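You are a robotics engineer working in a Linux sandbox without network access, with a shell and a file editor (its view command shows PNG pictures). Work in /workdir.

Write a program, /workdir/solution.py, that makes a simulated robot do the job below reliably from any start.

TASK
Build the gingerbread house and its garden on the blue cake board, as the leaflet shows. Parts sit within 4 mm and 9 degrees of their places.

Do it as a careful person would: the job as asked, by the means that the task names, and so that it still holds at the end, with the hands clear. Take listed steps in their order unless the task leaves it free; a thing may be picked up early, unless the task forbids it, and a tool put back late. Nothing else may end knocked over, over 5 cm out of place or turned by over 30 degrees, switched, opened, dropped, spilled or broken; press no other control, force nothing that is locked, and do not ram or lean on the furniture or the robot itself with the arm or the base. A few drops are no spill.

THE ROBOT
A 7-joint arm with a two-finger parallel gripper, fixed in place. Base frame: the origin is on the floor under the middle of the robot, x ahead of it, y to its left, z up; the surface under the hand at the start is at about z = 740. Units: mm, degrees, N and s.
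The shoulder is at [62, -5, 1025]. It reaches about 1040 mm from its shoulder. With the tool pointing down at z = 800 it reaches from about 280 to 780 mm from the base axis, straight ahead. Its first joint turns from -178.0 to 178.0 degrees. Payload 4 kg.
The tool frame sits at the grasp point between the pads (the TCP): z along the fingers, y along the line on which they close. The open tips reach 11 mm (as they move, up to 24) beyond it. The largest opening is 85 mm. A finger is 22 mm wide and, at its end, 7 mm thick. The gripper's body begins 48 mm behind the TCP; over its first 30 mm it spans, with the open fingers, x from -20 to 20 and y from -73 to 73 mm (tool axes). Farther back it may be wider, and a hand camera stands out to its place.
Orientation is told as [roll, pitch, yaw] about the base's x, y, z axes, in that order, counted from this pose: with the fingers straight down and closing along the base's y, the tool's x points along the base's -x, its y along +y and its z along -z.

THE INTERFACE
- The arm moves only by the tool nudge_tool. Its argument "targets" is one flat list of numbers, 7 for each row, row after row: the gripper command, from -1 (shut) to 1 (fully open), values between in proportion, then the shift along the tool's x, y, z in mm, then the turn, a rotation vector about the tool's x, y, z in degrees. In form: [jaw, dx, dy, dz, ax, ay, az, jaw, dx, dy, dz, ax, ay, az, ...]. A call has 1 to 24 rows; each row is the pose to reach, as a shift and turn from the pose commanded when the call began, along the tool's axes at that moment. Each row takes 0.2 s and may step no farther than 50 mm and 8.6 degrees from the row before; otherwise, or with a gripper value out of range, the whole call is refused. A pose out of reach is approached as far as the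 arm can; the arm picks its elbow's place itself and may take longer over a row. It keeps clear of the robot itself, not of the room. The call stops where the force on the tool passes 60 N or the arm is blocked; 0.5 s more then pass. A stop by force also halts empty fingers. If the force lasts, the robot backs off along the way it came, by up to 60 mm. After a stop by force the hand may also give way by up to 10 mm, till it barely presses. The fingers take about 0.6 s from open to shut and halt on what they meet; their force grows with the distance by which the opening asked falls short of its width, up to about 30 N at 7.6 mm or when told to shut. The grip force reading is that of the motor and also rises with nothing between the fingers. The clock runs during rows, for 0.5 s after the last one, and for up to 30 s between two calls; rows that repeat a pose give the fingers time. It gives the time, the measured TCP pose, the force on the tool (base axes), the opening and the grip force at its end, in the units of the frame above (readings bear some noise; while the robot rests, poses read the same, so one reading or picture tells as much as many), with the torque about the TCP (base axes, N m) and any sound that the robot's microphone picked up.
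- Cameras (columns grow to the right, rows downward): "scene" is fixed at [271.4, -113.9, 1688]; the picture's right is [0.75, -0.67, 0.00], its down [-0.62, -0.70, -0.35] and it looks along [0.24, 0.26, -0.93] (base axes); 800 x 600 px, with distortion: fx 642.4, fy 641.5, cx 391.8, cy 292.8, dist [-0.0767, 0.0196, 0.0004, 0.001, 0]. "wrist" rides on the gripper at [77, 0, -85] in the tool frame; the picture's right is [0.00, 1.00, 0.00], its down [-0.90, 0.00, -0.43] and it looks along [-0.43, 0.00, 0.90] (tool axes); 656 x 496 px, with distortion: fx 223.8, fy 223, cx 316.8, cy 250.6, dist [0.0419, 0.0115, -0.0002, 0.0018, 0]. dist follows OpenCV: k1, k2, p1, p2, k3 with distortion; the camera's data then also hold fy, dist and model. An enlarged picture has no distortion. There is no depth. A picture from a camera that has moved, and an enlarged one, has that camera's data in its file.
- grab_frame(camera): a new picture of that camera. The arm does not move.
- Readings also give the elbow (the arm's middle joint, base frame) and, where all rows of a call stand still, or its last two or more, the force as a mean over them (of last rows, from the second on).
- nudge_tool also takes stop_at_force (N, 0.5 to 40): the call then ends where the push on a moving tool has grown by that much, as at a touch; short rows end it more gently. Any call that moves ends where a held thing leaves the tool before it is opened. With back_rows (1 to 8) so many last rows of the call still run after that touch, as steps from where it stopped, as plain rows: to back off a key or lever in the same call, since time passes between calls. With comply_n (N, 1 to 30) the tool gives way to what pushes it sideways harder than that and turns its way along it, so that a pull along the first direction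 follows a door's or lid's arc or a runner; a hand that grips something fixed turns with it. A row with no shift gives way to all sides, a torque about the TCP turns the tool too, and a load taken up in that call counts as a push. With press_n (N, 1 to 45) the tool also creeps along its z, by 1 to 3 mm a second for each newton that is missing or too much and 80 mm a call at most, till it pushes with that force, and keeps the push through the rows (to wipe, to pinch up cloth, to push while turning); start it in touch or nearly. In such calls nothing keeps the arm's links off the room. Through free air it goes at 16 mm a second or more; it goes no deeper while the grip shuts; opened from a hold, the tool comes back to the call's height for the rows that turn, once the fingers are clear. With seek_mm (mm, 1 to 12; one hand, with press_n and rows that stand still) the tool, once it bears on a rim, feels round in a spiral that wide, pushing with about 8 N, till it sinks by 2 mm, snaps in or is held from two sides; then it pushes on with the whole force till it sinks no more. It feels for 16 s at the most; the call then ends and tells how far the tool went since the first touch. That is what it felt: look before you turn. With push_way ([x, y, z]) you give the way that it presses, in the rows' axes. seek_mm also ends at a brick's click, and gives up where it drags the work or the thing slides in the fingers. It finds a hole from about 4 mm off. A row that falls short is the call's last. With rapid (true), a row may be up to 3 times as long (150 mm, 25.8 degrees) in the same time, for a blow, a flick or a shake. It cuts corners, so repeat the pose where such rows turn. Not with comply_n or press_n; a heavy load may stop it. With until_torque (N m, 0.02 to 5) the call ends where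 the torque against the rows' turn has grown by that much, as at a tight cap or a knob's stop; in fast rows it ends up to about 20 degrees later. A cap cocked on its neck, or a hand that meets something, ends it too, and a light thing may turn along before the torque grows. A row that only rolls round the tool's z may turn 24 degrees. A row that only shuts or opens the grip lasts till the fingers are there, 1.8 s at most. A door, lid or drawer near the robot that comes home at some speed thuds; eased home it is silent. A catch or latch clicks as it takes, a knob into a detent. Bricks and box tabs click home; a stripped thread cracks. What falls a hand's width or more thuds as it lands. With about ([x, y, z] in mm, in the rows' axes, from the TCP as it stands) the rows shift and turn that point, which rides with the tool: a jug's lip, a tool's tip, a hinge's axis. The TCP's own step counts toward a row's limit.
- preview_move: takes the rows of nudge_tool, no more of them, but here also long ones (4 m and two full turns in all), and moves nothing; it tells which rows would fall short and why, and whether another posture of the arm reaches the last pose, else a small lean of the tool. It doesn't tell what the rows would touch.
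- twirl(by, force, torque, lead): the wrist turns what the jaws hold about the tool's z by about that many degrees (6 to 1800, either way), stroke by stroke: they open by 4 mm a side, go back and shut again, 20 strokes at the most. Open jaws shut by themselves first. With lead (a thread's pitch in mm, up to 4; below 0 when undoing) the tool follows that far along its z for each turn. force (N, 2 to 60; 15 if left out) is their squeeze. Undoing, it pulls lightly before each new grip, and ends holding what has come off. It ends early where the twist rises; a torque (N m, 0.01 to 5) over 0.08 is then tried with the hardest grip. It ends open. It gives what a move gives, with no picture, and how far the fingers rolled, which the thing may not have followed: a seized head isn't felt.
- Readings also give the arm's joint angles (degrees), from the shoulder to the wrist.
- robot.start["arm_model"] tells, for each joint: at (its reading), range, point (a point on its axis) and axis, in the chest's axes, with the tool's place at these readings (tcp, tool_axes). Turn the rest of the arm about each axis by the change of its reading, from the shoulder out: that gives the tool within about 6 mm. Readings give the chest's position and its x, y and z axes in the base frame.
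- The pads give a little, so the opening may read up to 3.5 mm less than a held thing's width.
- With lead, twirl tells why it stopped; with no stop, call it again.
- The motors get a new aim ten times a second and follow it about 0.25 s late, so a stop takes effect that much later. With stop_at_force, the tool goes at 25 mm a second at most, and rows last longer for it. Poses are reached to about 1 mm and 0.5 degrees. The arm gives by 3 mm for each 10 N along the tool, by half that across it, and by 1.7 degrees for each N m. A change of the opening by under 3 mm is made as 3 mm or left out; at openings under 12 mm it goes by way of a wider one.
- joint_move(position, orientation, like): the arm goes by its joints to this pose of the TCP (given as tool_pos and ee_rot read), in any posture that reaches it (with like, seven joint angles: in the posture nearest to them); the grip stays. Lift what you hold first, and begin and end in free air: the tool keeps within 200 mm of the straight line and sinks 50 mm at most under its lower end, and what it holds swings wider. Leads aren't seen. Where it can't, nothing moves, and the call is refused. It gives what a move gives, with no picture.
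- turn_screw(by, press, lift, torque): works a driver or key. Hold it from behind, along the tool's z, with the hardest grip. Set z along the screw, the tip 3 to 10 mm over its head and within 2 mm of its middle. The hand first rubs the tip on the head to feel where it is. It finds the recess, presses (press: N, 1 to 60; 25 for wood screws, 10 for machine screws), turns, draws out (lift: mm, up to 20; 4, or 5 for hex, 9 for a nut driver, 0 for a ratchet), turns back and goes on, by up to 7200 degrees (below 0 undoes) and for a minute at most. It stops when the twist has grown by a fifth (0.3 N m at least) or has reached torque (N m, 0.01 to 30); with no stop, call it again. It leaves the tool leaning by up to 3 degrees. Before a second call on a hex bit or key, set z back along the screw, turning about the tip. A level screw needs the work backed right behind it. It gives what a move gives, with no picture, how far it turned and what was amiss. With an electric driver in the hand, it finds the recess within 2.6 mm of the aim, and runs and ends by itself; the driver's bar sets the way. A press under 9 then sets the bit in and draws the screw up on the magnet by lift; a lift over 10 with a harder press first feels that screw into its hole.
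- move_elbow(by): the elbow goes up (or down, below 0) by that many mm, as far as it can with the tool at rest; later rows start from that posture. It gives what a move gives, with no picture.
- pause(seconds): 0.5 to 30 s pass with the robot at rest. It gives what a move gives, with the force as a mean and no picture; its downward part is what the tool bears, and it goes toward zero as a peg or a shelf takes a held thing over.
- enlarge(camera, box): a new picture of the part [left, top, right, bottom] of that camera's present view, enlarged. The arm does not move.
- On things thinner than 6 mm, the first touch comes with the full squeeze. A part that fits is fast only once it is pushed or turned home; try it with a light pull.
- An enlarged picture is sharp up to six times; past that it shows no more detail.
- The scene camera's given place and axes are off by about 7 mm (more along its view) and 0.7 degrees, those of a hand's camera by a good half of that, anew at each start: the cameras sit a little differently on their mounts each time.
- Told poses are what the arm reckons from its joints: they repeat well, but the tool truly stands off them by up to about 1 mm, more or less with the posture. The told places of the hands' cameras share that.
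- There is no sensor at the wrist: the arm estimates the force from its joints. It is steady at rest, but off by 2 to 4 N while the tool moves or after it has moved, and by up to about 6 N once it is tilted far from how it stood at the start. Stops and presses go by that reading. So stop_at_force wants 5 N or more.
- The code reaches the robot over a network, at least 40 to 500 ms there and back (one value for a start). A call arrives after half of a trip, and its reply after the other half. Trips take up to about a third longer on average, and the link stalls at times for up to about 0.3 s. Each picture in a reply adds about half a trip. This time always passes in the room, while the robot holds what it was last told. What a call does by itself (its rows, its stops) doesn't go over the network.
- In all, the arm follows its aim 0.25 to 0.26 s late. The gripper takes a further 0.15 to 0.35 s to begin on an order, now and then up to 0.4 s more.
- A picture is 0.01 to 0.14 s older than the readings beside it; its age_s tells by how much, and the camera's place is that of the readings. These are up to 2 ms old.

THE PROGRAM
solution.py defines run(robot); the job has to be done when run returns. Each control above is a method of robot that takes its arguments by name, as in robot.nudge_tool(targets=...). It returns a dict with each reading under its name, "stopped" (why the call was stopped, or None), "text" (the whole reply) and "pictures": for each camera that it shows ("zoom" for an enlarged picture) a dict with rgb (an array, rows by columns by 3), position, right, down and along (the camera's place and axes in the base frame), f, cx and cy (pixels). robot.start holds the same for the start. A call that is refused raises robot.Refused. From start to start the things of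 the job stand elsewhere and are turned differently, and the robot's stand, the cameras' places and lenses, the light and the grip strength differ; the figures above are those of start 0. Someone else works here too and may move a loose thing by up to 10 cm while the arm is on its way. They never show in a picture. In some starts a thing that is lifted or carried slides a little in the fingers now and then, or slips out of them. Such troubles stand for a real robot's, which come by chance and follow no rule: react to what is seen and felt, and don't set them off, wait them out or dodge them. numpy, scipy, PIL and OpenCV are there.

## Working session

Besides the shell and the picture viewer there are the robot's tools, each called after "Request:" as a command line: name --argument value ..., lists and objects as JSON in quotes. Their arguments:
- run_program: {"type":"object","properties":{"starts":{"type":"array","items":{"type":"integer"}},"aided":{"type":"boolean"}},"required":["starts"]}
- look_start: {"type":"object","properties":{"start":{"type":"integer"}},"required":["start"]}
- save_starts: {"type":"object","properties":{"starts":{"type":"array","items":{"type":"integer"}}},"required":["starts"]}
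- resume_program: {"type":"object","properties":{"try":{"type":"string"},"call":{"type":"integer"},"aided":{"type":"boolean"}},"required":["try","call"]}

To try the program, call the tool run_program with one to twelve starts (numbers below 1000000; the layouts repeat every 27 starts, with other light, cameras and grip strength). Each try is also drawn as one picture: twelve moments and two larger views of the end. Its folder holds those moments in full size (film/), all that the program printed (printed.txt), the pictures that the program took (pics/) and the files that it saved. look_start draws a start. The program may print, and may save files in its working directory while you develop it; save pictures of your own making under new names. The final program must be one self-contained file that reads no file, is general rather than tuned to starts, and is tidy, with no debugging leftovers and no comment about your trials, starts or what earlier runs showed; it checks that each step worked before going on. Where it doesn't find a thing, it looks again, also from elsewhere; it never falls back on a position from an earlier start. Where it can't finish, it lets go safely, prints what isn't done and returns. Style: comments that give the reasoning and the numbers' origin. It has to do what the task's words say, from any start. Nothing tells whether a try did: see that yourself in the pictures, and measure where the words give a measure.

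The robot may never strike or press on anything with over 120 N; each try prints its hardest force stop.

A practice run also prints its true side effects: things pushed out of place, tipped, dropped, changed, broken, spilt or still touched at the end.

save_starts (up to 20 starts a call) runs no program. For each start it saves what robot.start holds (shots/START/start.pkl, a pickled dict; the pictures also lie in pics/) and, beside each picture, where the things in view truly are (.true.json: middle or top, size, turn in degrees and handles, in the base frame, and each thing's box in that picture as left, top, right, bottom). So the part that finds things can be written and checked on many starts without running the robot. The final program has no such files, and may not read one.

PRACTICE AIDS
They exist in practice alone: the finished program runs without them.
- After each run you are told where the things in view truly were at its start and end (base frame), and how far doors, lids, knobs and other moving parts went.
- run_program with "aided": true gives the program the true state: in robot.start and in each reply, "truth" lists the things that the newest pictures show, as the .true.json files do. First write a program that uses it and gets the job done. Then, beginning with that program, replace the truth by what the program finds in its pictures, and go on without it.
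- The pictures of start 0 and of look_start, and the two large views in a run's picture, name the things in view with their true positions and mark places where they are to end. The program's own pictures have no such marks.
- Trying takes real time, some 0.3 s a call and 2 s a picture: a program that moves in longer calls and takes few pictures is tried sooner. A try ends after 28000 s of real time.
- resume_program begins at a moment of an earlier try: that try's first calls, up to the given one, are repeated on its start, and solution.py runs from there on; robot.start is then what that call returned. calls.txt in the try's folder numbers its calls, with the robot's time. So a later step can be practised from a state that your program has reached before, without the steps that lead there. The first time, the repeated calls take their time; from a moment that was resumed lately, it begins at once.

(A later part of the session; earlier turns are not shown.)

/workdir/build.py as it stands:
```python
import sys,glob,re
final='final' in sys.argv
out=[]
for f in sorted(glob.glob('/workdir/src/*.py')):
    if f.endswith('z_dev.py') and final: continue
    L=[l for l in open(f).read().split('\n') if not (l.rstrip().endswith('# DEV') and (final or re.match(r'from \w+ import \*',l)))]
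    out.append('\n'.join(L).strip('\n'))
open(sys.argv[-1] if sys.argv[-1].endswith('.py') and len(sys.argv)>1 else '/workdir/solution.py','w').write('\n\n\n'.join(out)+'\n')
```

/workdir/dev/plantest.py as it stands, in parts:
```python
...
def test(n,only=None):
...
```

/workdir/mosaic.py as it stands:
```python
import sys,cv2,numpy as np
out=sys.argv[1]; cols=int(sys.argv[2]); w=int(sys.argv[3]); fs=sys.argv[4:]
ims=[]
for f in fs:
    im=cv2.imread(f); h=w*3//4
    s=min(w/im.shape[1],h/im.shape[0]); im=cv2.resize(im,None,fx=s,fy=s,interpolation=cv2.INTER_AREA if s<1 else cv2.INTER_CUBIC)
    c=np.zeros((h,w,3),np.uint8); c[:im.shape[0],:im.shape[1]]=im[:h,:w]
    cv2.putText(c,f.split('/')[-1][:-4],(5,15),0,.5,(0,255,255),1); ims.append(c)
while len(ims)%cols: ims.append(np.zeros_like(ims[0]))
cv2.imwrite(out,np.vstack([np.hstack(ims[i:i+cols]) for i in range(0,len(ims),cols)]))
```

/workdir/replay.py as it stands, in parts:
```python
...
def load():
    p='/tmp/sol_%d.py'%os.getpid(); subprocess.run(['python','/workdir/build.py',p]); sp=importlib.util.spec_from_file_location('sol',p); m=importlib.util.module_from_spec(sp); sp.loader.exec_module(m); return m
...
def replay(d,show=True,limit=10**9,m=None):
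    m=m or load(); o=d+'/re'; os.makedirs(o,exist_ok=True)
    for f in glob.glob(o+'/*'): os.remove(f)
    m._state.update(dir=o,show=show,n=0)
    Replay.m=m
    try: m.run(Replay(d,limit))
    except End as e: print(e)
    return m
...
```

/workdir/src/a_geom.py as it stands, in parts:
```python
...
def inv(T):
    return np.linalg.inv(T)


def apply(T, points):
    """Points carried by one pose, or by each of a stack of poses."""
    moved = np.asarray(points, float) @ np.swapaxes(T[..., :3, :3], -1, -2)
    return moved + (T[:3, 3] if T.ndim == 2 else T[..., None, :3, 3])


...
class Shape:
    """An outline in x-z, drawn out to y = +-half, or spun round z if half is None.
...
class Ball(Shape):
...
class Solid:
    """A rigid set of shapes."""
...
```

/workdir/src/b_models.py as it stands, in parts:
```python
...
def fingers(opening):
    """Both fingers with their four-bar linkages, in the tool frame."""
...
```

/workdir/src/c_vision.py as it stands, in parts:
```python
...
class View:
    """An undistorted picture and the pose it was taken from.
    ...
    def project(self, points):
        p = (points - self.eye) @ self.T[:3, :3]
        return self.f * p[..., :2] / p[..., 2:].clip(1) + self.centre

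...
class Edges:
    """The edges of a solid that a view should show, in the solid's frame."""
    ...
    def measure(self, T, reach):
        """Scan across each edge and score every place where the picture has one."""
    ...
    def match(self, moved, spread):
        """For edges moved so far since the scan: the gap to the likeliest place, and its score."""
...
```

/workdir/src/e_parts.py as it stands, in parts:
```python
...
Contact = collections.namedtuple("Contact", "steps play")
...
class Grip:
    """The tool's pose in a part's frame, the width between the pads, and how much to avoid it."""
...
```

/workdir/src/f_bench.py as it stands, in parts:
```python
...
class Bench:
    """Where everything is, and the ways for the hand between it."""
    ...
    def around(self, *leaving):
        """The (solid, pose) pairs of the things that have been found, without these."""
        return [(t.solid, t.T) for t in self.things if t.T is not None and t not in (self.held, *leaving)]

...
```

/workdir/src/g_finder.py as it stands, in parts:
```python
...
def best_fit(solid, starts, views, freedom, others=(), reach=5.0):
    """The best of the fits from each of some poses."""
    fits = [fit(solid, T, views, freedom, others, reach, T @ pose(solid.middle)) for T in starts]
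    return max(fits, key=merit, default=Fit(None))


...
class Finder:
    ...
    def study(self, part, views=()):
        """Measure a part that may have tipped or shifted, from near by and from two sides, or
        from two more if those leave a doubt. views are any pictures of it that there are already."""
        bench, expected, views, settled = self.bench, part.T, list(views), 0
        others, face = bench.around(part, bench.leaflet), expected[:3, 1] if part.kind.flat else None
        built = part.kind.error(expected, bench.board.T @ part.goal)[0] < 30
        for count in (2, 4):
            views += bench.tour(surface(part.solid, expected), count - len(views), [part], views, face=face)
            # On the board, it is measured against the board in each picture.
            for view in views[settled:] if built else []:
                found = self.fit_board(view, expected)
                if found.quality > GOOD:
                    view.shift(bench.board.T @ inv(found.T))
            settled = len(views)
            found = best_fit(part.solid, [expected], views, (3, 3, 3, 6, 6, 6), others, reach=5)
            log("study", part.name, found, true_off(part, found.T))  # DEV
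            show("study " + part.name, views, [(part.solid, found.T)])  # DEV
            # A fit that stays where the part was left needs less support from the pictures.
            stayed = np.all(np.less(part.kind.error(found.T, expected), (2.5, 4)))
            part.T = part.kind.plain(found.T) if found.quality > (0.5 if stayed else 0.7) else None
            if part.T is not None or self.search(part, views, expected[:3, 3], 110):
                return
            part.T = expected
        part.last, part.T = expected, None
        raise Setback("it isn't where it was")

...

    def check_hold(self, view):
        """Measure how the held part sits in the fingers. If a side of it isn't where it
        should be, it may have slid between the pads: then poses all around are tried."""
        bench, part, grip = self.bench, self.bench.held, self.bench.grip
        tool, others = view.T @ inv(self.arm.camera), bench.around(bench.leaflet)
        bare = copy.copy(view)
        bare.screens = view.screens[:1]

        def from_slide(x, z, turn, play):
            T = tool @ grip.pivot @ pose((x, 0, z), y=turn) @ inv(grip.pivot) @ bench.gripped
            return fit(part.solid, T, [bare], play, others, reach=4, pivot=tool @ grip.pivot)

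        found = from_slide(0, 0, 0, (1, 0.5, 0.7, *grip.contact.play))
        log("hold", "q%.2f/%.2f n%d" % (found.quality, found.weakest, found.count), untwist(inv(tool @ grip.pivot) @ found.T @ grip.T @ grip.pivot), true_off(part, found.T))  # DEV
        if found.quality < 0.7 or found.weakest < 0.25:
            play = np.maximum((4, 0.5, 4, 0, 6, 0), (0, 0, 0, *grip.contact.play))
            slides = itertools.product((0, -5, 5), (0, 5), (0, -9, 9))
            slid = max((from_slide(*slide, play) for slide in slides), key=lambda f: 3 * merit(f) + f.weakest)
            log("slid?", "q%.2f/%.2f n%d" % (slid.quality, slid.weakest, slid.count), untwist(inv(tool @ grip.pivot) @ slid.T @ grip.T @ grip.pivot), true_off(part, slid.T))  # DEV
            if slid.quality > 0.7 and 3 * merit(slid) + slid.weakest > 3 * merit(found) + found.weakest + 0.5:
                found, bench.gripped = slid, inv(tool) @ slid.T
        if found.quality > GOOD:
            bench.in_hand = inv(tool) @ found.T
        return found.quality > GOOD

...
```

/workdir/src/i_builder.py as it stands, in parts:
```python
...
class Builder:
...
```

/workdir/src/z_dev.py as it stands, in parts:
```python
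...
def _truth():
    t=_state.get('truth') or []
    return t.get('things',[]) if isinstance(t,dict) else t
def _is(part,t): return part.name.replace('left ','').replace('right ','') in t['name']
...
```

View /tmp/m.jpg

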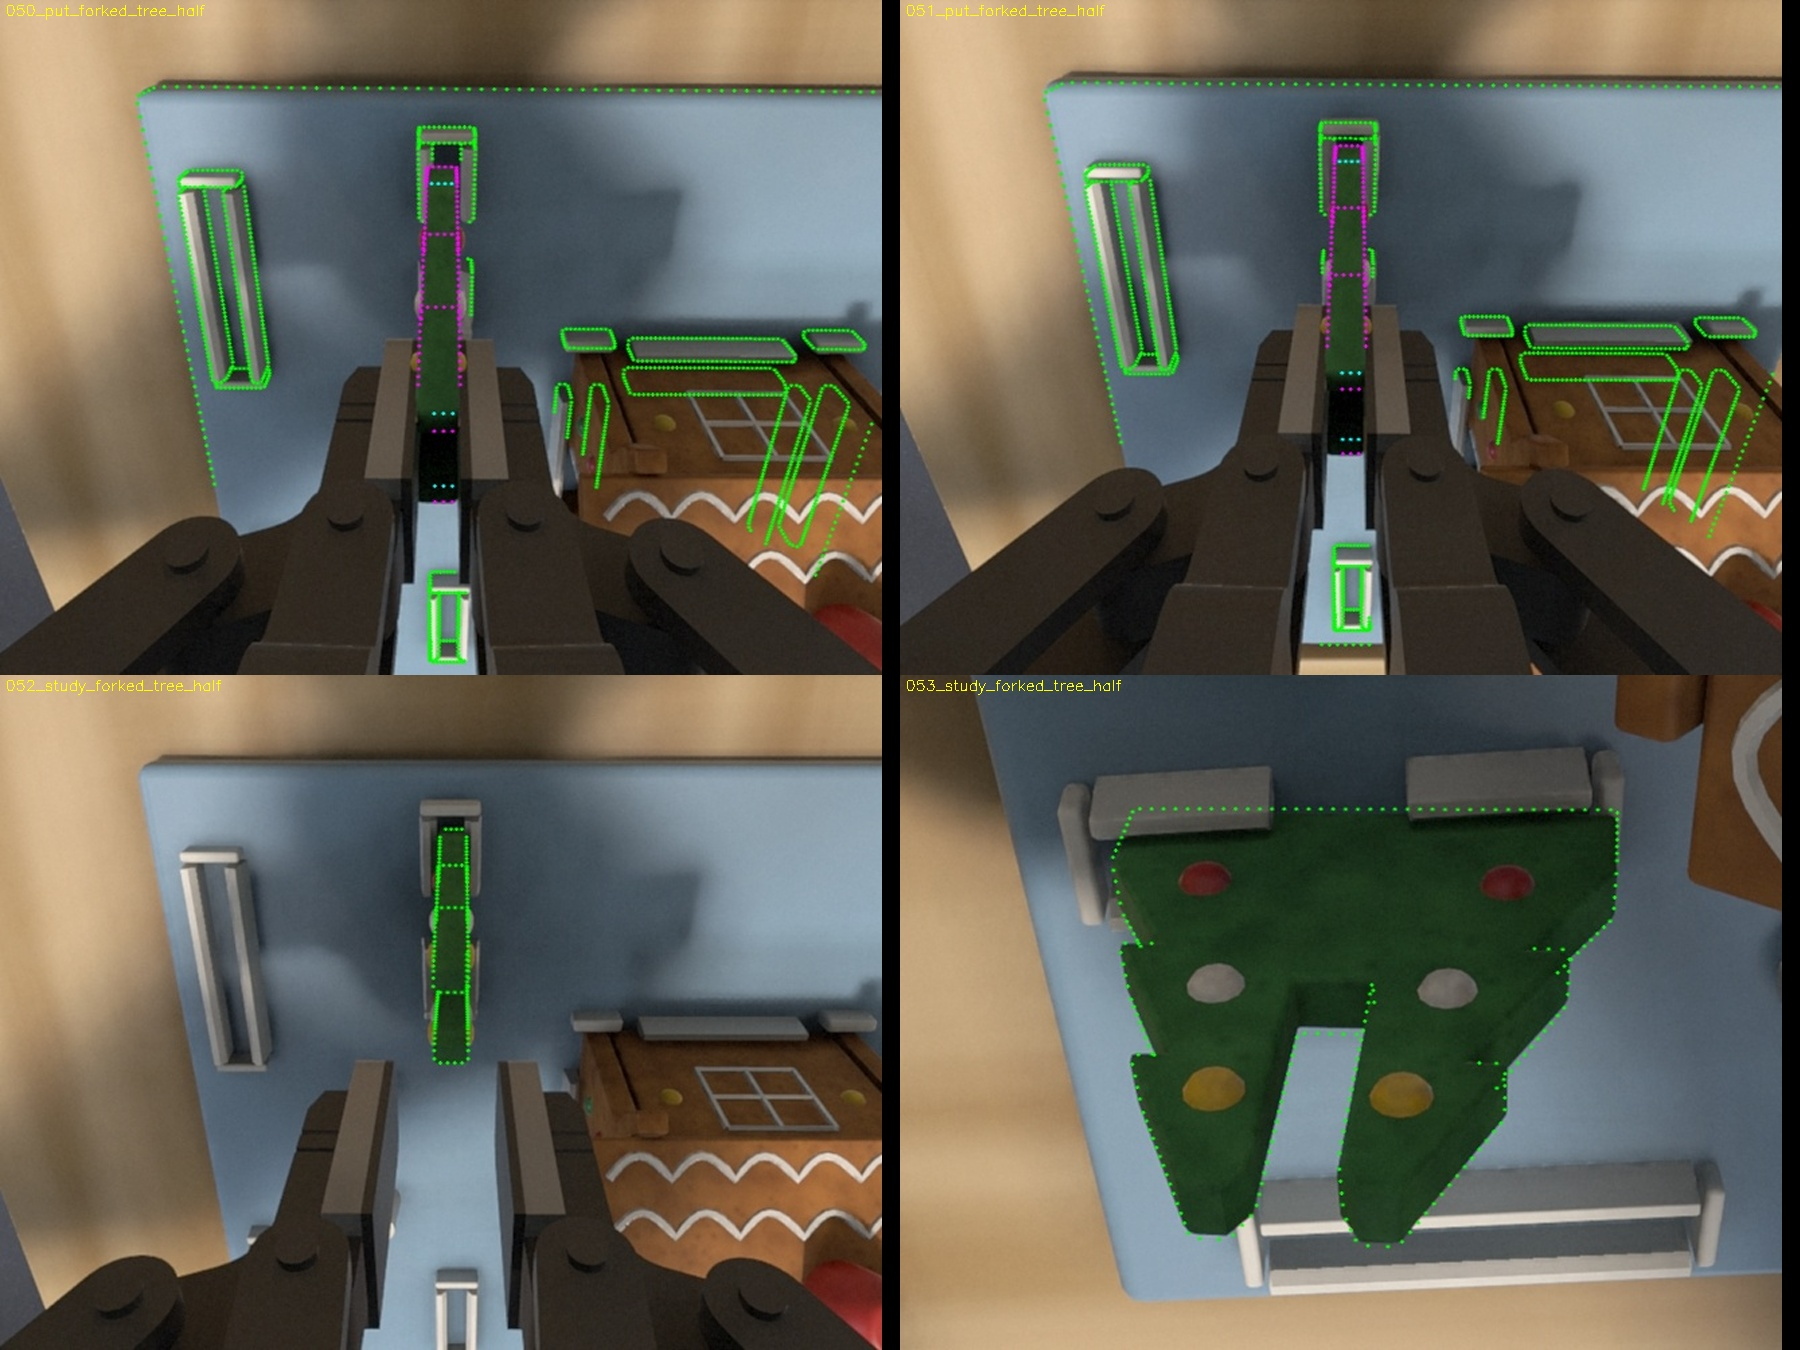

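```bash
cd /workdir && for n in 0 44; do echo == $n; grep -v "   arm" runs/024_start$n/log.txt | grep -E "^\[[0-9/]*\] (left [0-9]|plan|SETBACK|MOVED.*lol|slid|pinch 22|take|study.*lol|search)" | sed -n '/plan red/,$p' | cut -c1-170; done;  for n in 0 44; do grep -E "^\[[0-9/]*\] (left [0-9]|plan|slid)" runs/024_start$n/log.txt | sed '/plan red/,$d' | cut -c1-110 | grep -v plan; done
```

```text
== 0
[498/70] plan red lollipop 8.38 board w 22 tilts 40.51 50.00
[509/70] take true-est [-1.6 -1.3 -3.1] tilt 80/81 yaw -14.0/77
[514/70] pinch 22 2.00 20.40 1.40
[516/70] pinch 22 2.50 20.40 2.60
[516/70] SETBACK red lollipop the fingers didn't close on it
[526/70] MOVED red lollipop [585.0, -95.0, 757.0] -15.00 80 pic 77
[550/76] study red lollipop q0.79/0.68 n202 at [ 579.9 -115.8  762.1] ypr [ 77.4 -80.4  -0.7] true-est [-1.5 -0.1  0.8] tilt 80/80 yaw -15.0/77
[550/82] plan red lollipop 10.93 board w 22 tilts 60.99 50.00
[568/82] take true-est [ 1.2 -0.3  0.3] tilt 80/82 yaw -15.0/77
[570/82] SETBACK red lollipop the arm was stopped: stopped in row 3: the force on the tool changed by as much as was asked; the commanded pose now lies on the row's line,
[620/87] plan chimney 0.04 board w 22 tilts 0.43 0.00
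[630/88] take true-est [-0.3 -0.3 -3.1] tilt 0/0 yaw 94.0/94
[635/88] pinch 22 1.00 22.00 2.20
[637/88] pinch 22 1.30 22.00 3.30
[666/89] left 3.39 0.65 TRUE [1.  0.5 1. ] tilt 0
[690/90] study red lollipop q0.83/0.45 n208 at [ 580.6 -116.6  761.5] ypr [ 76.6 -81.4   0.3] true-est [-1.2  0.6  0.3] tilt 80/81 yaw -15.0/77
[690/96] plan red lollipop 11.53 board w 22 tilts 61.62 50.00
[705/96] SETBACK red lollipop the arm fell short of its aim
[771/101] study red lollipop q0.83/0.46 n204 at [ 580.3 -116.6  761.9] ypr [ 76.9 -81.7   0.1] true-est [-1.7  0.2  0.2] tilt 80/82 yaw -15.0/77
[771/107] plan red lollipop 11.72 board w 22 tilts 61.88 50.00
[785/107] SETBACK red lollipop the arm fell short of its aim
[831/112] study red lollipop q0.79/0.07 n212 at [ 579.9 -117.1  760.3] ypr [ 77.  -80.5  -0.3] true-est [ 0.5  0.1 -0.2] tilt 80/80 yaw -15.0/77
[831/118] plan red lollipop 12.31 board w 22 tilts 61.03 50.00
[831/118] SETBACK red lollipop there is no clear way there
[831/118] SETBACK red lollipop there is no clear way there
== 44
[468/79] plan red lollipop 13.99 flat holder w 22 tilts 16.50 29.17
[487/79] take true-est [-1.   0.3  1.2] tilt 94/93 yaw 143.0/53
[493/79] pinch 22 2.00 22.40 4.50
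[504/80] MOVED red lollipop [404.0, 305.0, 757.0] 136.00 80 pic 68
[510/80] study red lollipop q0.78/0.67 n205 at [419.9 321.7 761.1] ypr [-134.7  -79.9   -1.2] true-est [-0.   0.9 -0.6] tilt 80/80 yaw 136.0/-135
[510/80] left 2.07 1.21 TRUE [  58.  -168.7  -30. ] tilt 80
[515/80] study red lollipop q0.82/0.50 n205 at [420.4 321.6 761. ] ypr [-135.7  -82.7   -1.1] true-est [-1.   0.9 -0.9] tilt 80/83 yaw 136.0/-136
[515/81] plan red lollipop 6.01 board w 22 tilts 32.71 50.00
[523/81] take true-est [-0.8  0.6 -1. ] tilt 80/81 yaw 136.0/-137
[528/81] pinch 22 2.00 22.00 7.70
[542/82] SETBACK red lollipop the arm was stopped: stopped in row 6: the force on the tool changed by as much as was asked; the commanded pose now lies on the row's line,
[556/86] plan red lollipop 1.85 board w 22 tilts 31.12 50.00
[575/86] MOVED red lollipop [260.0, 403.0, 791.0] -98.00 10 pic 80
[579/87] study red lollipop q0.65/0.46 n150 at [264.1 402.4 811.6] ypr [-22.5   7.3  -3.8] true-est [-1.4  0.3  1.8] tilt 10/8 yaw -98.0/-23
[579/87] search red lollipop q0.78/0.68 n145 at [265.  402.  813.9] ypr [-25.8   5.    0.6] true-est [-2.9 -1.5 -0.5] tilt 10/5 yaw -98.0/-26
[579/87] left 8.31 5.03 TRUE [ 4.5 -3.   4. ] tilt 10
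[585/88] study red lollipop q0.58/0.36 n170 at [265.1 401.2 814.7] ypr [147.5  -6.7   0.1] true-est [ 2.5  1.2 -1.4] tilt 10/7 yaw -98.0/148
[585/88] plan red lollipop 0.02 board w 22 tilts 6.69 0.00
[591/89] take true-est [ 1.9  1.8 -1.3] tilt 10/4 yaw -98.0/148
[597/89] pinch 22 2.00 22.00 3.90
[600/89] slid? q0.75/0.21 n73 [ 2.57 -0.42 -1.77  5.02 -5.19 -0.85] true-est [-0.2  1.9 -3.9] tilt 5/7 yaw -88.0/158
[603/90] slid? q0.77/0.33 n75 [-4.96 -0.54  5.56  5.07 -0.77 -0.13] true-est [-0.1 -4.5  3.7] tilt 2/1 yaw -88.0/158
[609/90] MOVED red lollipop [253.0, 402.0, 788.0] -87.00 5 pic 87
[613/91] study red lollipop q0.61/0.42 n153 at [252.2 398.6 810.9] ypr [157.8  -0.7 -11.4] true-est [ 0.2  1.2 -0.4] tilt 5/11 yaw -87.0/158
[613/91] search red lollipop q0.72/0.43 n149 at [252.1 398.8 811.1] ypr [-134.9    4.4   -1.5] true-est [-1.1 -1.  -0.5] tilt 5/5 yaw -87.0/-135
[613/91] left 3.13 4.65 TRUE [-1.8  0.5  1. ] tilt 5
[620/92] study yellow lollipop q0.87/0.81 n198 at [505.6 421.7 761.8] ypr [-152.   -81.3   -0.6] true-est [-0.2  0.8 -1.2] tilt 80/81 yaw 119.0/-152
[620/102] plan yellow lollipop 11.03 flat holder w 22 tilts 1.33 0.83
[635/102] take true-est [-1.7  0.4 -0.9] tilt 80/79 yaw 119.0/-153
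[640/102] pinch 22 2.00 22.00 5.90
[644/103] slid? q0.96/0.80 n92 [-2.78 -0.42  5.85  0.74 -3.12  0.27] true-est [2.1 0.1 3.7] tilt 82/84 yaw 136.0/-131
[652/103] MOVED yellow lollipop [404.0, 307.0, 757.0] 136.00 80 pic 94
[656/103] study yellow lollipop q0.83/0.77 n175 at [421.3 322.6 761.4] ypr [-133.7  -81.5   -2.1] true-est [-0.9 -0.9 -0.9] tilt 80/81 yaw 136.0/-134
[656/103] left 3.59 1.13 TRUE [  10.8 -167.1  -30. ] tilt 80
[661/103] study yellow lollipop q0.81/0.61 n185 at [421.3 323.  762.2] ypr [-135.8  -80.9    0. ] true-est [-1.4 -0.6 -1.3] tilt 80/81 yaw 136.0/-136
[661/104] plan yellow lollipop 4.83 board w 22 tilts 30.92 50.00
[665/104] take true-est [-1.4 -0.6 -1.5] tilt 80/80 yaw 136.0/-136
[670/104] pinch 22 2.00 22.00 5.70
[683/105] slid? q1.00/1.00 n33 [-3.09 -0.33  6.2  -0.09 10.32  0.68] true-est [ 4.7 -0.2  6.7] tilt 1/10 yaw -161.0/-82
[692/105] MOVED yellow lollipop [289.0, 454.0, 778.0] -173.00 126 pic 101
[699/105] study yellow lollipop q0.19/0.00 n125 at [294.5 432.8 810. ] ypr [-81.7   0.4  -5. ] true-est [-21.5   0.4  -9.5] tilt 126/5 yaw -173.0/-82
[711/107] study yellow lollipop q0.18/0.00 n305 at [295.5 431.9 809.1] ypr [-82.1   7.5  -7.2] true-est [-18.6   0.8 -11.2] tilt 126/10 yaw -173.0/-82
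[711/108] SETBACK yellow lollipop it isn't where it was
[720/112] search yellow lollipop q0.77/0.52 n308 at [283.8 473.9 766.9] ypr [-83.7  56.2 174.1] true-est [ 2.1 -0.5 -0.5] tilt 126/124 yaw -173.0/-84
[738/113] study red lollipop q0.56/0.00 n147 at [252.7 400.1 810.9] ypr [63.3 -3.9  4. ] true-est [ 0.3 -1.  -0.2] tilt 5/6 yaw -87.0/63
[738/114] search red lollipop q0.68/0.09 n160 at [252.4 399.5 811.6] ypr [146.8   0.6  -5.4] true-est [ 1.1 -0.2 -1. ] tilt 5/5 yaw -87.0/147
[749/115] study yellow lollipop q0.84/0.72 n217 at [285.8 472.1 765. ] ypr [103.4 -54.3 178.8] true-est [-0.2 -0.6  0.3] tilt 126/126 yaw -173.0/103
[749/116] SETBACK yellow lollipop no grip can take it there
[773/121] study red lollipop q0.56/0.46 n151 at [252.4 399.8 811.8] ypr [50.4 -2.2  6.3] true-est [ 1.2 -1.7 -1.1] tilt 5/7 yaw -87.0/50
[773/121] search red lollipop q0.72/0.55 n158 at [252.6 399.1 811.3] ypr [-162.6    4.4   -4.3] true-est [ 0.5 -0.9 -0.7] tilt 5/6 yaw -87.0/-163
[784/122] study yellow lollipop q0.85/0.74 n216 at [285.6 472.3 765.1] ypr [ 101.9  -54.4 -179.9] true-est [-0.4 -0.5  0.1] tilt 126/126 yaw -173.0/102
[784/124] SETBACK yellow lollipop no grip can take it there
[814/129] study red lollipop q0.80/0.48 n148 at [252.9 399.3 811.3] ypr [61.9 -5.4  0.4] true-est [ 0.3  1.  -0.7] tilt 5/5 yaw -87.0/62
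[822/129] study yellow lollipop q0.84/0.45 n217 at [285.5 472.3 765.5] ypr [ 102.   -54.6 -179.8] true-est [-0.6 -0.5  0.3] tilt 126/125 yaw -173.0/102
[822/131] SETBACK yellow lollipop no grip can take it there
[852/136] study red lollipop q0.70/0.19 n158 at [252.7 399.2 811.2] ypr [66.2 -5.9 -0.3] true-est [ 0.3  1.  -0.6] tilt 5/6 yaw -87.0/66
[114/37] left 1.64 0.12 TRUE [ 0.8 -0.8  0.8] tilt 0
[143/39] left 1.77 0.10 TRUE [ 1.  -0.2  0.8] tilt 0
[187/41] left 1.92 1.50 TRUE [ 0.3 -0.1  0.8] tilt 0
[236/43] left 1.52 0.61 TRUE [-0.3  0.1  0.8] tilt 0
[266/46] left 0.67 2.44 TRUE [ 0.7 -0.7  0.6] tilt 38
[297/48] left 1.89 0.50 TRUE [1.3 0.7 0.6] tilt 38
[337/53] left 1.22 1.45 TRUE [ 203.3 -123.2 -113. ] tilt 90
[369/55] left 2.87 0.36 TRUE [1.  0.5 1. ] tilt 0
[391/56] slid? q0.98/0.85 n34 [-3.2  -0.57  5.64  0.24  2.43  0.03] true-est [ 3.9 -0.6  4.9] tilt 1/2 yaw -86
[406/57] left 5.04 7.31 TRUE [ 1.4 -0.1  3.8] tilt 7
[455/60] left 1.49 0.66 TRUE [ 1.4 -0.   0.8] tilt 0
[490/62] left 1.57 0.50 TRUE [1.5 0.7 0.8] tilt 0
[133/40] left 1.85 0.37 TRUE [-0.2 -0.8  0.8] tilt 0
[179/42] left 1.83 0.26 TRUE [-0.2 -0.4  0.8] tilt 0
[203/43] slid? q1.00/1.00 n40 [ 0.61 -0.47 -0.7  -0.11 -0.32  0.01] true-est [ 0.  -0.4 -1.8] tilt 0/0 yaw -52
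[221/44] left 1.02 0.30 TRUE [ 0.9 -1.1  0.8] tilt 0
[264/46] left 1.37 1.24 TRUE [0.1 0.1 0.8] tilt 0
[293/49] slid? q0.76/0.24 n120 [ 0.22 -0.49 -0.54  0.31 -0.59  0.02] true-est [ 0.5 -0.6 -2. ] tilt 38/38 yaw 
[303/50] left 1.09 0.11 TRUE [-1.  -0.3  0.6] tilt 38
[337/54] left 1.19 0.81 TRUE [-0.2 -0.1  0.6] tilt 38
[386/59] left 2.87 0.53 TRUE [-1.  0.  1.] tilt 0
[419/60] left 1.82 0.28 TRUE [0.5 0.  0.8] tilt 0
[445/62] slid? q0.98/0.86 n16 [ 2.76 -0.38  1.04  0.   -2.83  0.04] true-est [-0.7 -0.6  0.2] tilt 0/3 yaw -52
[459/63] left 1.15 0.16 TRUE [1.2 0.6 0.8] tilt 0
```

```bash
cd /workdir && (python replay.py runs/024_start0 & python replay.py runs/024_start44; wait) >/dev/null; ls runs/024_start0/re | grep lolli | tr '\n' ' '; echo; ls runs/024_start44/re | grep lolli | tr '\n' ' '
```

```text
074_study_red_lollipop.jpg 075_study_red_lollipop.jpg 076_take_red_lollipop.jpg 082_study_red_lollipop.jpg 083_study_red_lollipop.jpg 084_take_red_lollipop.jpg 095_study_red_lollipop.jpg 096_study_red_lollipop.jpg 102_study_red_lollipop.jpg 103_study_red_lollipop.jpg 107_study_red_lollipop.jpg 108_study_red_lollipop.jpg 
063_study_red_lollipop.jpg 064_study_red_lollipop.jpg 065_take_red_lollipop.jpg 066_put_red_lollipop.jpg 067_put_red_lollipop.jpg 068_study_red_lollipop.jpg 069_study_red_lollipop.jpg 070_study_red_lollipop.jpg 071_study_red_lollipop.jpg 072_take_red_lollipop.jpg 073_put_red_lollipop.jpg 074_put_red_lollipop.jpg 078_put_red_lollipop.jpg 079_put_red_lollipop.jpg 080_study_red_lollipop.jpg 081_study_red_lollipop.jpg 082_study_red_lollipop.jpg 083_study_red_lollipop.jpg 084_take_red_lollipop.jpg 085_put_red_lollipop.jpg 086_put_red_lollipop.jpg 087_study_red_lollipop.jpg 088_study_red_lollipop.jpg 089_study_yellow_lollipop.jpg 090_study_yellow_lollipop.jpg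 091_take_yellow_lollipop.jpg 092_put_yellow_lollipop.jpg 093_put_yellow_lollipop.jpg 094_study_yellow_lollipop.jpg 095_study_yellow_lollipop.jpg 096_study_yellow_lollipop.jpg 097_study_yellow_lollipop.jpg 098_take_yellow_lollipop.jpg 099_put_yellow_lollipop.jpg 100_put_yellow_lollipop.jpg 101_study_yellow_lollipop.jpg 102_study_yellow_lollipop.jpg 103_study_yellow_lollipop.jpg 104_study_yellow_lollipop.jpg 110_study_red_lollipop.jpg 111_study_red_lollipop.jpg 112_study_yellow_lollipop.jpg 113_study_yellow_lollipop.jpg 117_study_red_lollipop.jpg 118_study_red_lollipop.jpg 119_study_yellow_lollipop.jpg 120_study_yellow_lollipop.jpg 126_study_red_lollipop.jpg 127_study_red_lollipop.jpg 128_study_yellow_lollipop.jpg 129_study_yellow_lollipop.jpg 135_study_red_lollipop.jpg 136_study_red_lollipop.jpg 
```

```bash
cd /workdir && python mosaic.py /tmp/m.jpg 3 650 runs/024_start44/re/0{63,64,73,82,86,87}_*.jpg runs/024_start0/re/0{74,75,76}_*.jpg
```

```text
(no output)
```

View /tmp/m.jpg

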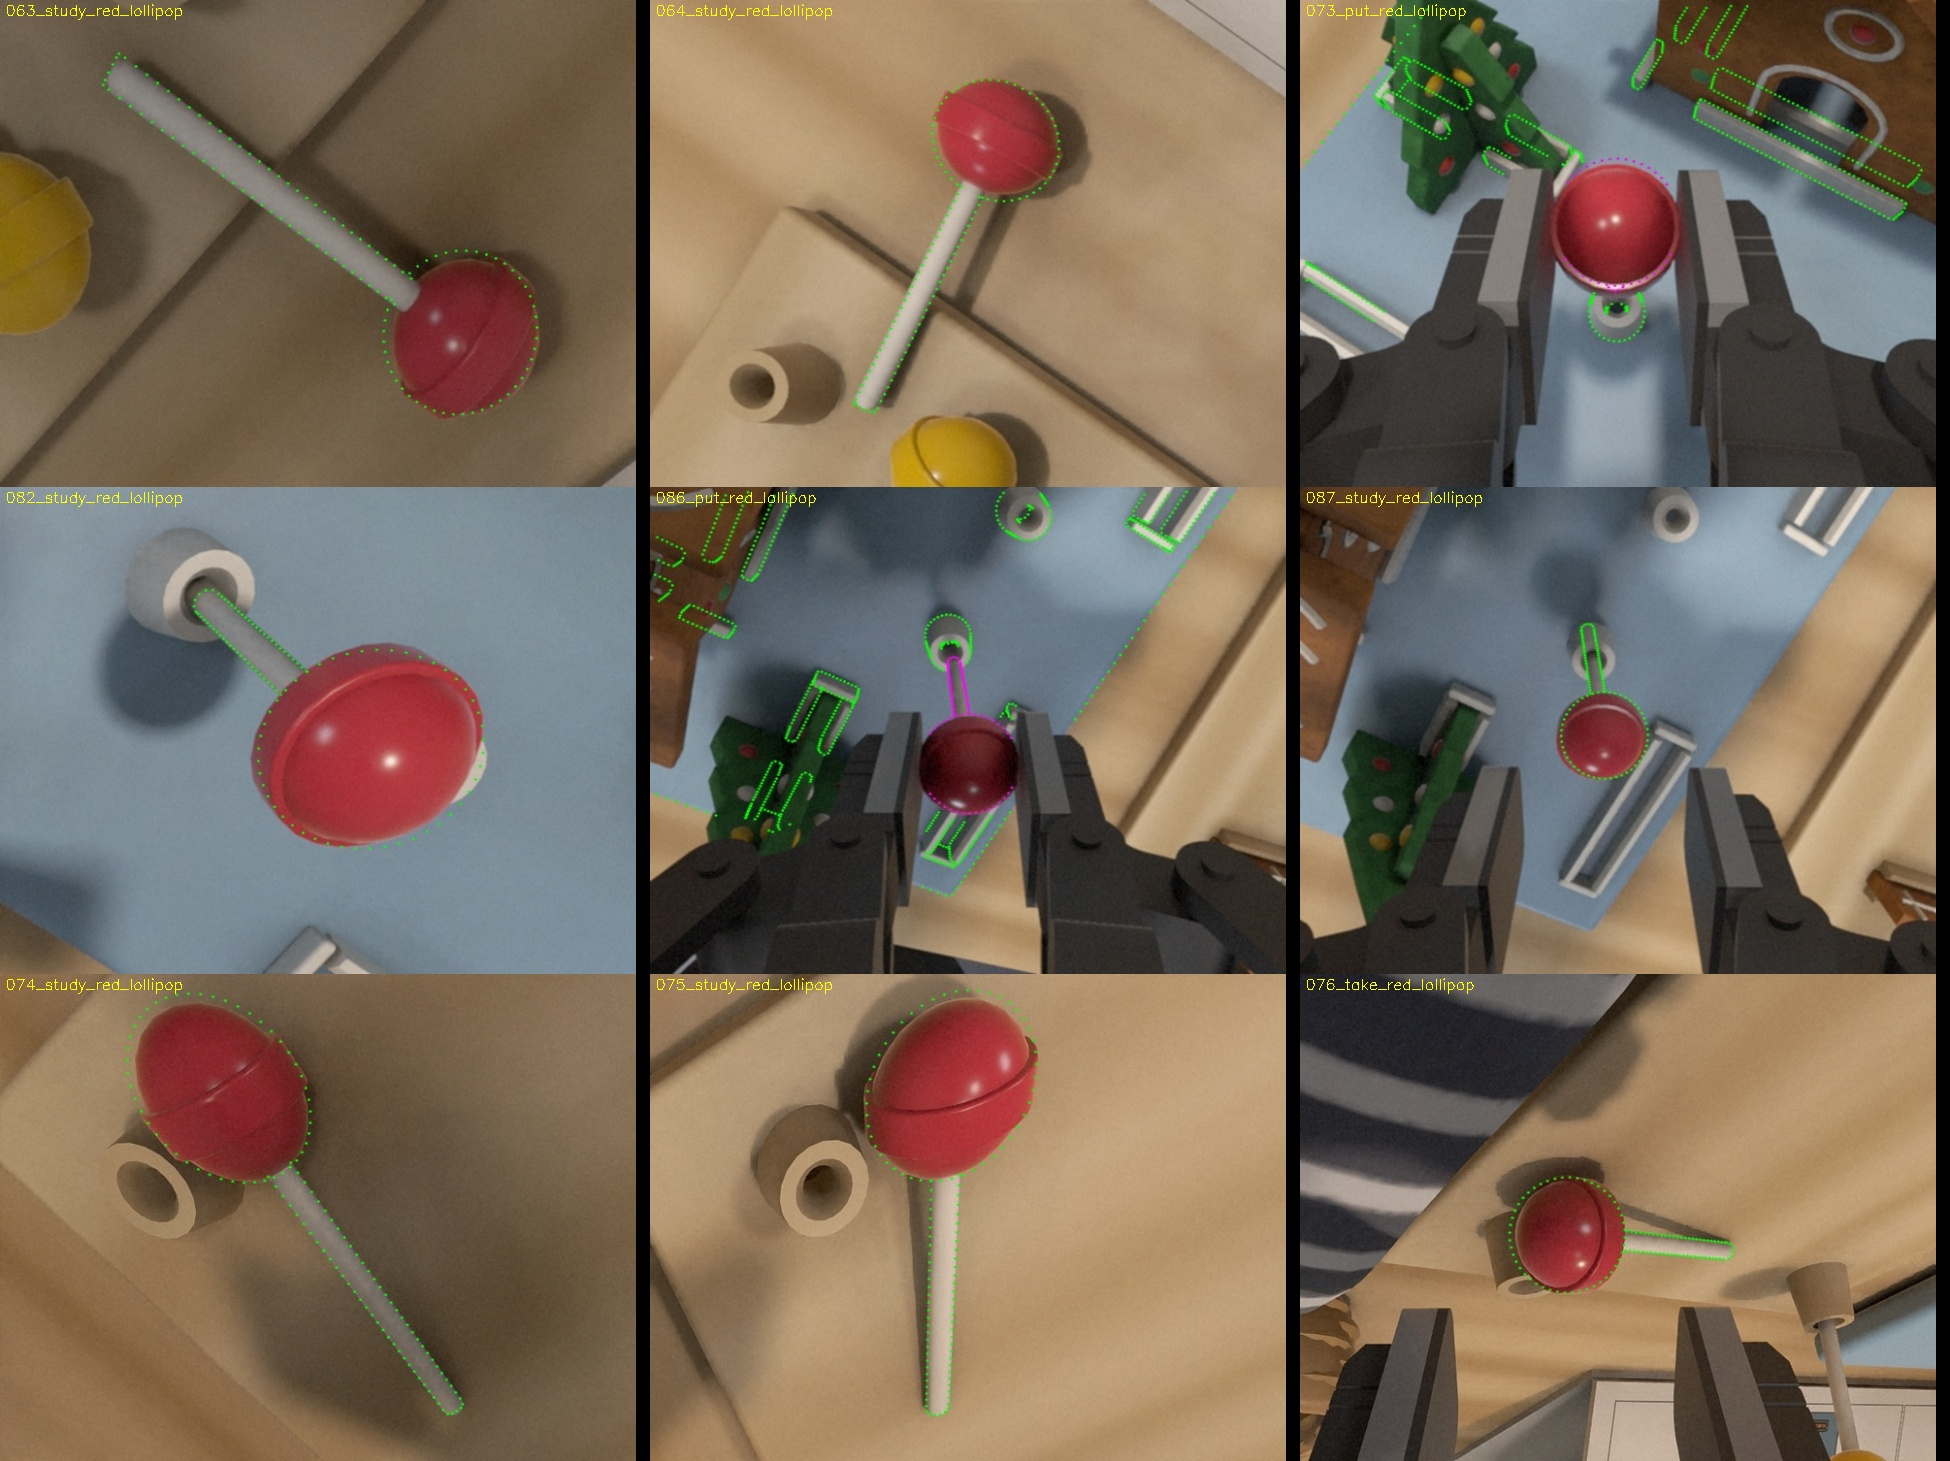

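```bash
cd /workdir && cp -r src bak/src_024 && mkdir -p data && cat > dev/dumpviews.py <<'E'
"""dump the arguments of study / hold / board / take fits of a replayed run (with the code that ran it)"""
import sys; sys.path.insert(0,'/workdir')
from replay import *
d=sys.argv[1].rstrip('/'); m=load(); out=[]; pics={}
def vd(v):
    pics[v.n]=(v.rgb,v.f,v.centre); return dict(n=v.n,T=v.T.copy(),cast=v.cast,wobble=v.wobble,opening=v.opening,screens=[T for _,T in v.screens],held=v.held)
def ctx(b): return dict(things={t.name:None if t.T is None else t.T.copy() for t in b.things},held=b.held and b.held.name,in_hand=b.in_hand,gripped=b.gripped,grip=b.grip and (b.grip.T,b.grip.pivot,b.grip.width,tuple(b.grip.contact.play)),camera=b.arm.camera,truth=m._truth(),t=m._state['t'])
look=m.Bench.look
def look2(s,*a,**k):
    v=look(s,*a,**k); v.opening=round(max(s.arm.opening,1)); v.held=s.held and s.held.name; return v
m.Bench.look=look2
def wrap(name,f):
    g=getattr(m.Finder,name)
    def h(s,*a,**k):
        out.append(dict(kind=name,**ctx(s.bench),**f(*a,**k))); return g(s,*a,**k)
    setattr(m.Finder,name,h)
wrap('fit_board',lambda view,place:dict(views=[vd(view)],place=place))
wrap('check_hold',lambda view:dict(views=[vd(view)]))
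wrap('confirm',lambda part,view,*a,**k:dict(views=[vd(view)],part=part.name,args=a))
bf=m.best_fit
def bf2(solid,starts,views,freedom,others=(),reach=5.0):
    r=bf(solid,starts,views,freedom,others,reach)
    if tuple(freedom)==(3,3,3,6,6,6):
        b=m._state['bench']; p=[p for p in b.parts if p.T is starts[0]][0]
        out.append(dict(kind='study',**ctx(b),views=[vd(v) for v in views],part=p.name,found=r.T,q=r.quality))
    return r
m.best_fit=bf2
replay(d,show=False,m=m)
pickle.dump((out,pics),open('/workdir/data/'+os.path.basename(d)+'.pkl','wb'))
E
(python dev/dumpviews.py runs/024_start0;python dev/dumpviews.py runs/024_start2) >/dev/null & (python dev/dumpviews.py runs/024_start3;python dev/dumpviews.py runs/024_start44) > /dev/null; wait; ls -la data
cat > dev/ds.py <<'E'
import sys; sys.path.insert(0,'/workdir')
from replay import *
m=load(); m._state['dir']='/tmp'; np.set_printoptions(suppress=True,linewidth=200,precision=2)
class Fake:
    Refused=Exception
    def __init__(s,n=0): s.start=pickle.load(open(f'/workdir/shots/{n}/start.pkl','rb'))
B=m.Builder(Fake()); b=B.bench; by={t.name:t for t in b.things}
def items(kind,test=lambda r:True,files=None):
    for f in files or sorted(glob.glob('/workdir/data/*.pkl')):
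        out,pics=pickle.load(open(f,'rb'))
        for r in out:
            if r['kind']==kind and test(r):
                r['run']=os.path.basename(f)[:-4]; r['pics']=pics; yield r
def setup(r):
    for n,T in r['things'].items(): by[n].T=T
    b.held=by.get(r['held']); b.in_hand=r['in_hand']; b.gripped=r['gripped']; m._state['truth']=r['truth']
    b.arm.mount=m.inv(b.arm.told_camera)@r['camera']
    if r['grip']:
        g=m.Grip(r['grip'][0],r['grip'][2],m.Contact((),r['grip'][3]),0,r['grip'][1][:3,3],11); b.grip=g
    views=[]
    for v in r['views']:
        rgb,f,c=r['pics'][v['n']]
        sc=[(m.fingers(v['opening']),v['screens'][0])]+([(by[v['held']].solid,v['screens'][1])] if v['held'] else [])
        w=m.View(dict(rgb=rgb,f=f,cx=c[0],cy=c[1]),v['T'],v['cast'],sc,v['wobble']); w.n=v['n']; views.append(w)
    return views
def true_of(part,T):
    c=[t for t in m._truth() if m._is(part,t)]
    return min(c,key=lambda t:np.linalg.norm(m.apply(T,part.solid.middle)-t['centre'])) if c else None
E
python - <<'E'
import json
t=json.load(open('/workdir/shots/2/pics/000_scene.true.json'))['things']
for x in t: print(x['name'],x['size'],x['centre'])
E
```

```text
total 456352
drwxr-xr-x  2 agent agent      4096 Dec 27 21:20 .
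drwxr-xr-x 10 agent agent      4096 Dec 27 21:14 ..
-rw-r--r--  1 agent agent  84657189 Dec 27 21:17 024_start0.pkl
-rw-r--r--  1 agent agent 100716728 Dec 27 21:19 024_start2.pkl
-rw-r--r--  1 agent agent 175369039 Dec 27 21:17 024_start3.pkl
-rw-r--r--  1 agent agent 106543101 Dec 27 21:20 024_start44.pkl
blue cake board [260.0, 235.0, 28.0] [508.0, 214.0, 754.0]
gingerbread window gable [133.0, 7.0, 106.0] [603.0, 438.0, 803.0]
gingerbread door gable [133.0, 7.0, 106.0] [648.0, 438.0, 803.0]
gingerbread side piece [69.0, 7.0, 62.0] [378.0, 438.0, 781.0]
gingerbread side piece [69.0, 7.0, 62.0] [423.0, 438.0, 781.0]
gingerbread roof piece [69.0, 108.0, 25.0] [478.0, -18.0, 762.0]
gingerbread roof piece [69.0, 108.0, 25.0] [570.0, -18.0, 762.0]
gingerbread chimney [32.0, 22.0, 36.0] [648.0, -18.0, 768.0]
forked tree half [58.0, 7.0, 66.0] [513.0, 438.0, 783.0]
pointed tree half [58.0, 7.0, 86.0] [558.0, 438.0, 793.0]
gingerbread figure [50.0, 7.0, 67.0] [468.0, 438.0, 783.0]
red lollipop [22.0, 22.0, 67.0] [647.0, -66.0, 784.0]
yellow lollipop [22.0, 22.0, 67.0] [650.0, 27.0, 784.0]
gingerbread fence [64.0, 7.0, 33.0] [373.0, -18.0, 766.0]
gingerbread fence [64.0, 7.0, 33.0] [415.0, -18.0, 766.0]
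flat holder [135.0, 325.0, 24.0] [513.0, -18.0, 752.0]
```

```bash
cd /workdir && cat > dev/lolli.py <<'E'
from ds import *
data=[]
for r in items('study',lambda r:'lolli' in r['part'] and r['q']>0.5):
    v=setup(r); p=by[r['part']]; t=true_of(p,r['found'])
    data.append((r['run'],p.kind.colour,r['found'],v,b.around(p,b.leaflet),t)); r['pics']=None
data=data[::2]
print(len(data))
def model(c,rb,R,h,rs,L):
    return m.Solid([m.Ball(rb,c),m.Shape([(0,-h),(R,-h),(R,h),(0,h)],None,c),m.Shape([(0,-L),(rs,-L),(rs,-9),(0,-9)],None,'white')])
def score(P,verbose=False):
    q=[];e=[];sw=[]
    for run,c,T,v,o,t in data:
        s=model(c,*P); f=m.best_fit(s,[T],v,(3,3,3,6,6,6),o,reach=3); q.append(f.quality); sw.append(m._state['swell'])
        e.append(m.apply(f.T,[0,0,(P[0]-P[4])/2])-t['centre'])
    e=np.array(e); print(P,'q %.3f'%np.mean(q),'swell %.2f'%np.mean(sw),'err mean',e.mean(0),'sd',e.std(0),flush=True)
for P in [(10.2,11,2.5,2,56.5),(10.0,11,2.5,2,56.5),(10.4,11,2.5,2,56.5),(10.2,11,2,2,56.5),(10.2,11,3,2,56.5),(10.2,11,3.5,2,56.5),(10.2,11.2,2.5,2,56.5),(10.2,11,2.5,2,57.2),(10.2,11,2.5,1.85,56.5)]: score(P)
E
cd dev && python lolli.py
```

```text
24
(10.2, 11, 2.5, 2, 56.5) q 0.727 swell 0.05 err mean [-0.15 -0.4   1.21] sd [0.97 0.95 0.83]
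(10.0, 11, 2.5, 2, 56.5) q 0.735 swell 0.05 err mean [-0.17 -0.34  1.28] sd [0.97 0.95 0.91]
(10.4, 11, 2.5, 2, 56.5) q 0.708 swell 0.04 err mean [-0.12 -0.38  1.24] sd [0.98 0.91 0.81]
(10.2, 11, 2, 2, 56.5) q 0.740 swell 0.02 err mean [-0.17 -0.38  1.51] sd [0.95 0.87 0.75]
(10.2, 11, 3, 2, 56.5) q 0.714 swell 0.05 err mean [-0.14 -0.42  0.99] sd [1.02 1.02 0.91]
(10.2, 11, 3.5, 2, 56.5) q 0.696 swell 0.06 err mean [-0.21 -0.43  0.65] sd [1.02 1.01 0.73]
(10.2, 11.2, 2.5, 2, 56.5) q 0.716 swell 0.01 err mean [-0.15 -0.45  1.16] sd [1.01 0.99 0.89]
(10.2, 11, 2.5, 2, 57.2) q 0.726 swell 0.05 err mean [-0.15 -0.37  0.93] sd [0.97 0.93 0.87]
(10.2, 11, 2.5, 1.85, 56.5) q 0.707 swell 0.09 err mean [-0.16 -0.46  1.19] sd [0.96 1.   0.89]
```

```bash
cd /workdir/dev && cat > lolli2.py <<'E'
from ds import *
import cv2
def model(c,rb,R,h,rs,L):
    return m.Solid([m.Ball(rb,c),m.Shape([(0,-h),(R,-h),(R,h),(0,h)],None,c),m.Shape([(0,-L),(rs,-L),(rs,-9),(0,-9)],None,'white')])
k=0
for i,r in enumerate(items('study',lambda r:'lolli' in r['part'] and r['q']>0.5)):
    if i%8: continue
    v=setup(r); p=by[r['part']]; s=model(p.kind.colour,10.1,11,2.3,2,56.5); o=b.around(p,b.leaflet)
    f=m.best_fit(s,[r['found']],v,(3,3,3,6,6,6),o,reach=3)
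    for w in v[:2]:
        e=m.Edges(s,f.T,w,o); e.measure(f.T,0.8); gap,sc=e.match(np.zeros(len(e.p)),0.3); hit=(abs(gap)<np.maximum(.6,1.2*e.pixel))&(sc>.12)
        uv=w.project(m.apply(f.T,e.p)); c=(uv.min(0)+uv.max(0))/2; h=np.ptp(uv,axis=0).max()/2+15; z=300/h
        M=np.array([[z,0,300-z*c[0]],[0,z,300-z*c[1]]]); im=cv2.warpAffine((255*(w.rgb[...,::-1]/255)**.7).astype(np.uint8),M,(600,600),flags=cv2.INTER_CUBIC)
        for u,hh,rr in zip(uv,hit,e.rim): cv2.circle(im,tuple(int(x) for x in np.round((u-c)*z+300)),2,(0,255,0) if hh else (255,0,0) if rr else (255,255,0),-1)
        cv2.imwrite('/tmp/l%02d.jpg'%k,im); k+=1
E
rm -f /tmp/l??.jpg; python lolli2.py; cd ..; python mosaic.py /tmp/m.jpg 4 480 /tmp/l??.jpg
```

```text
(no output)
```

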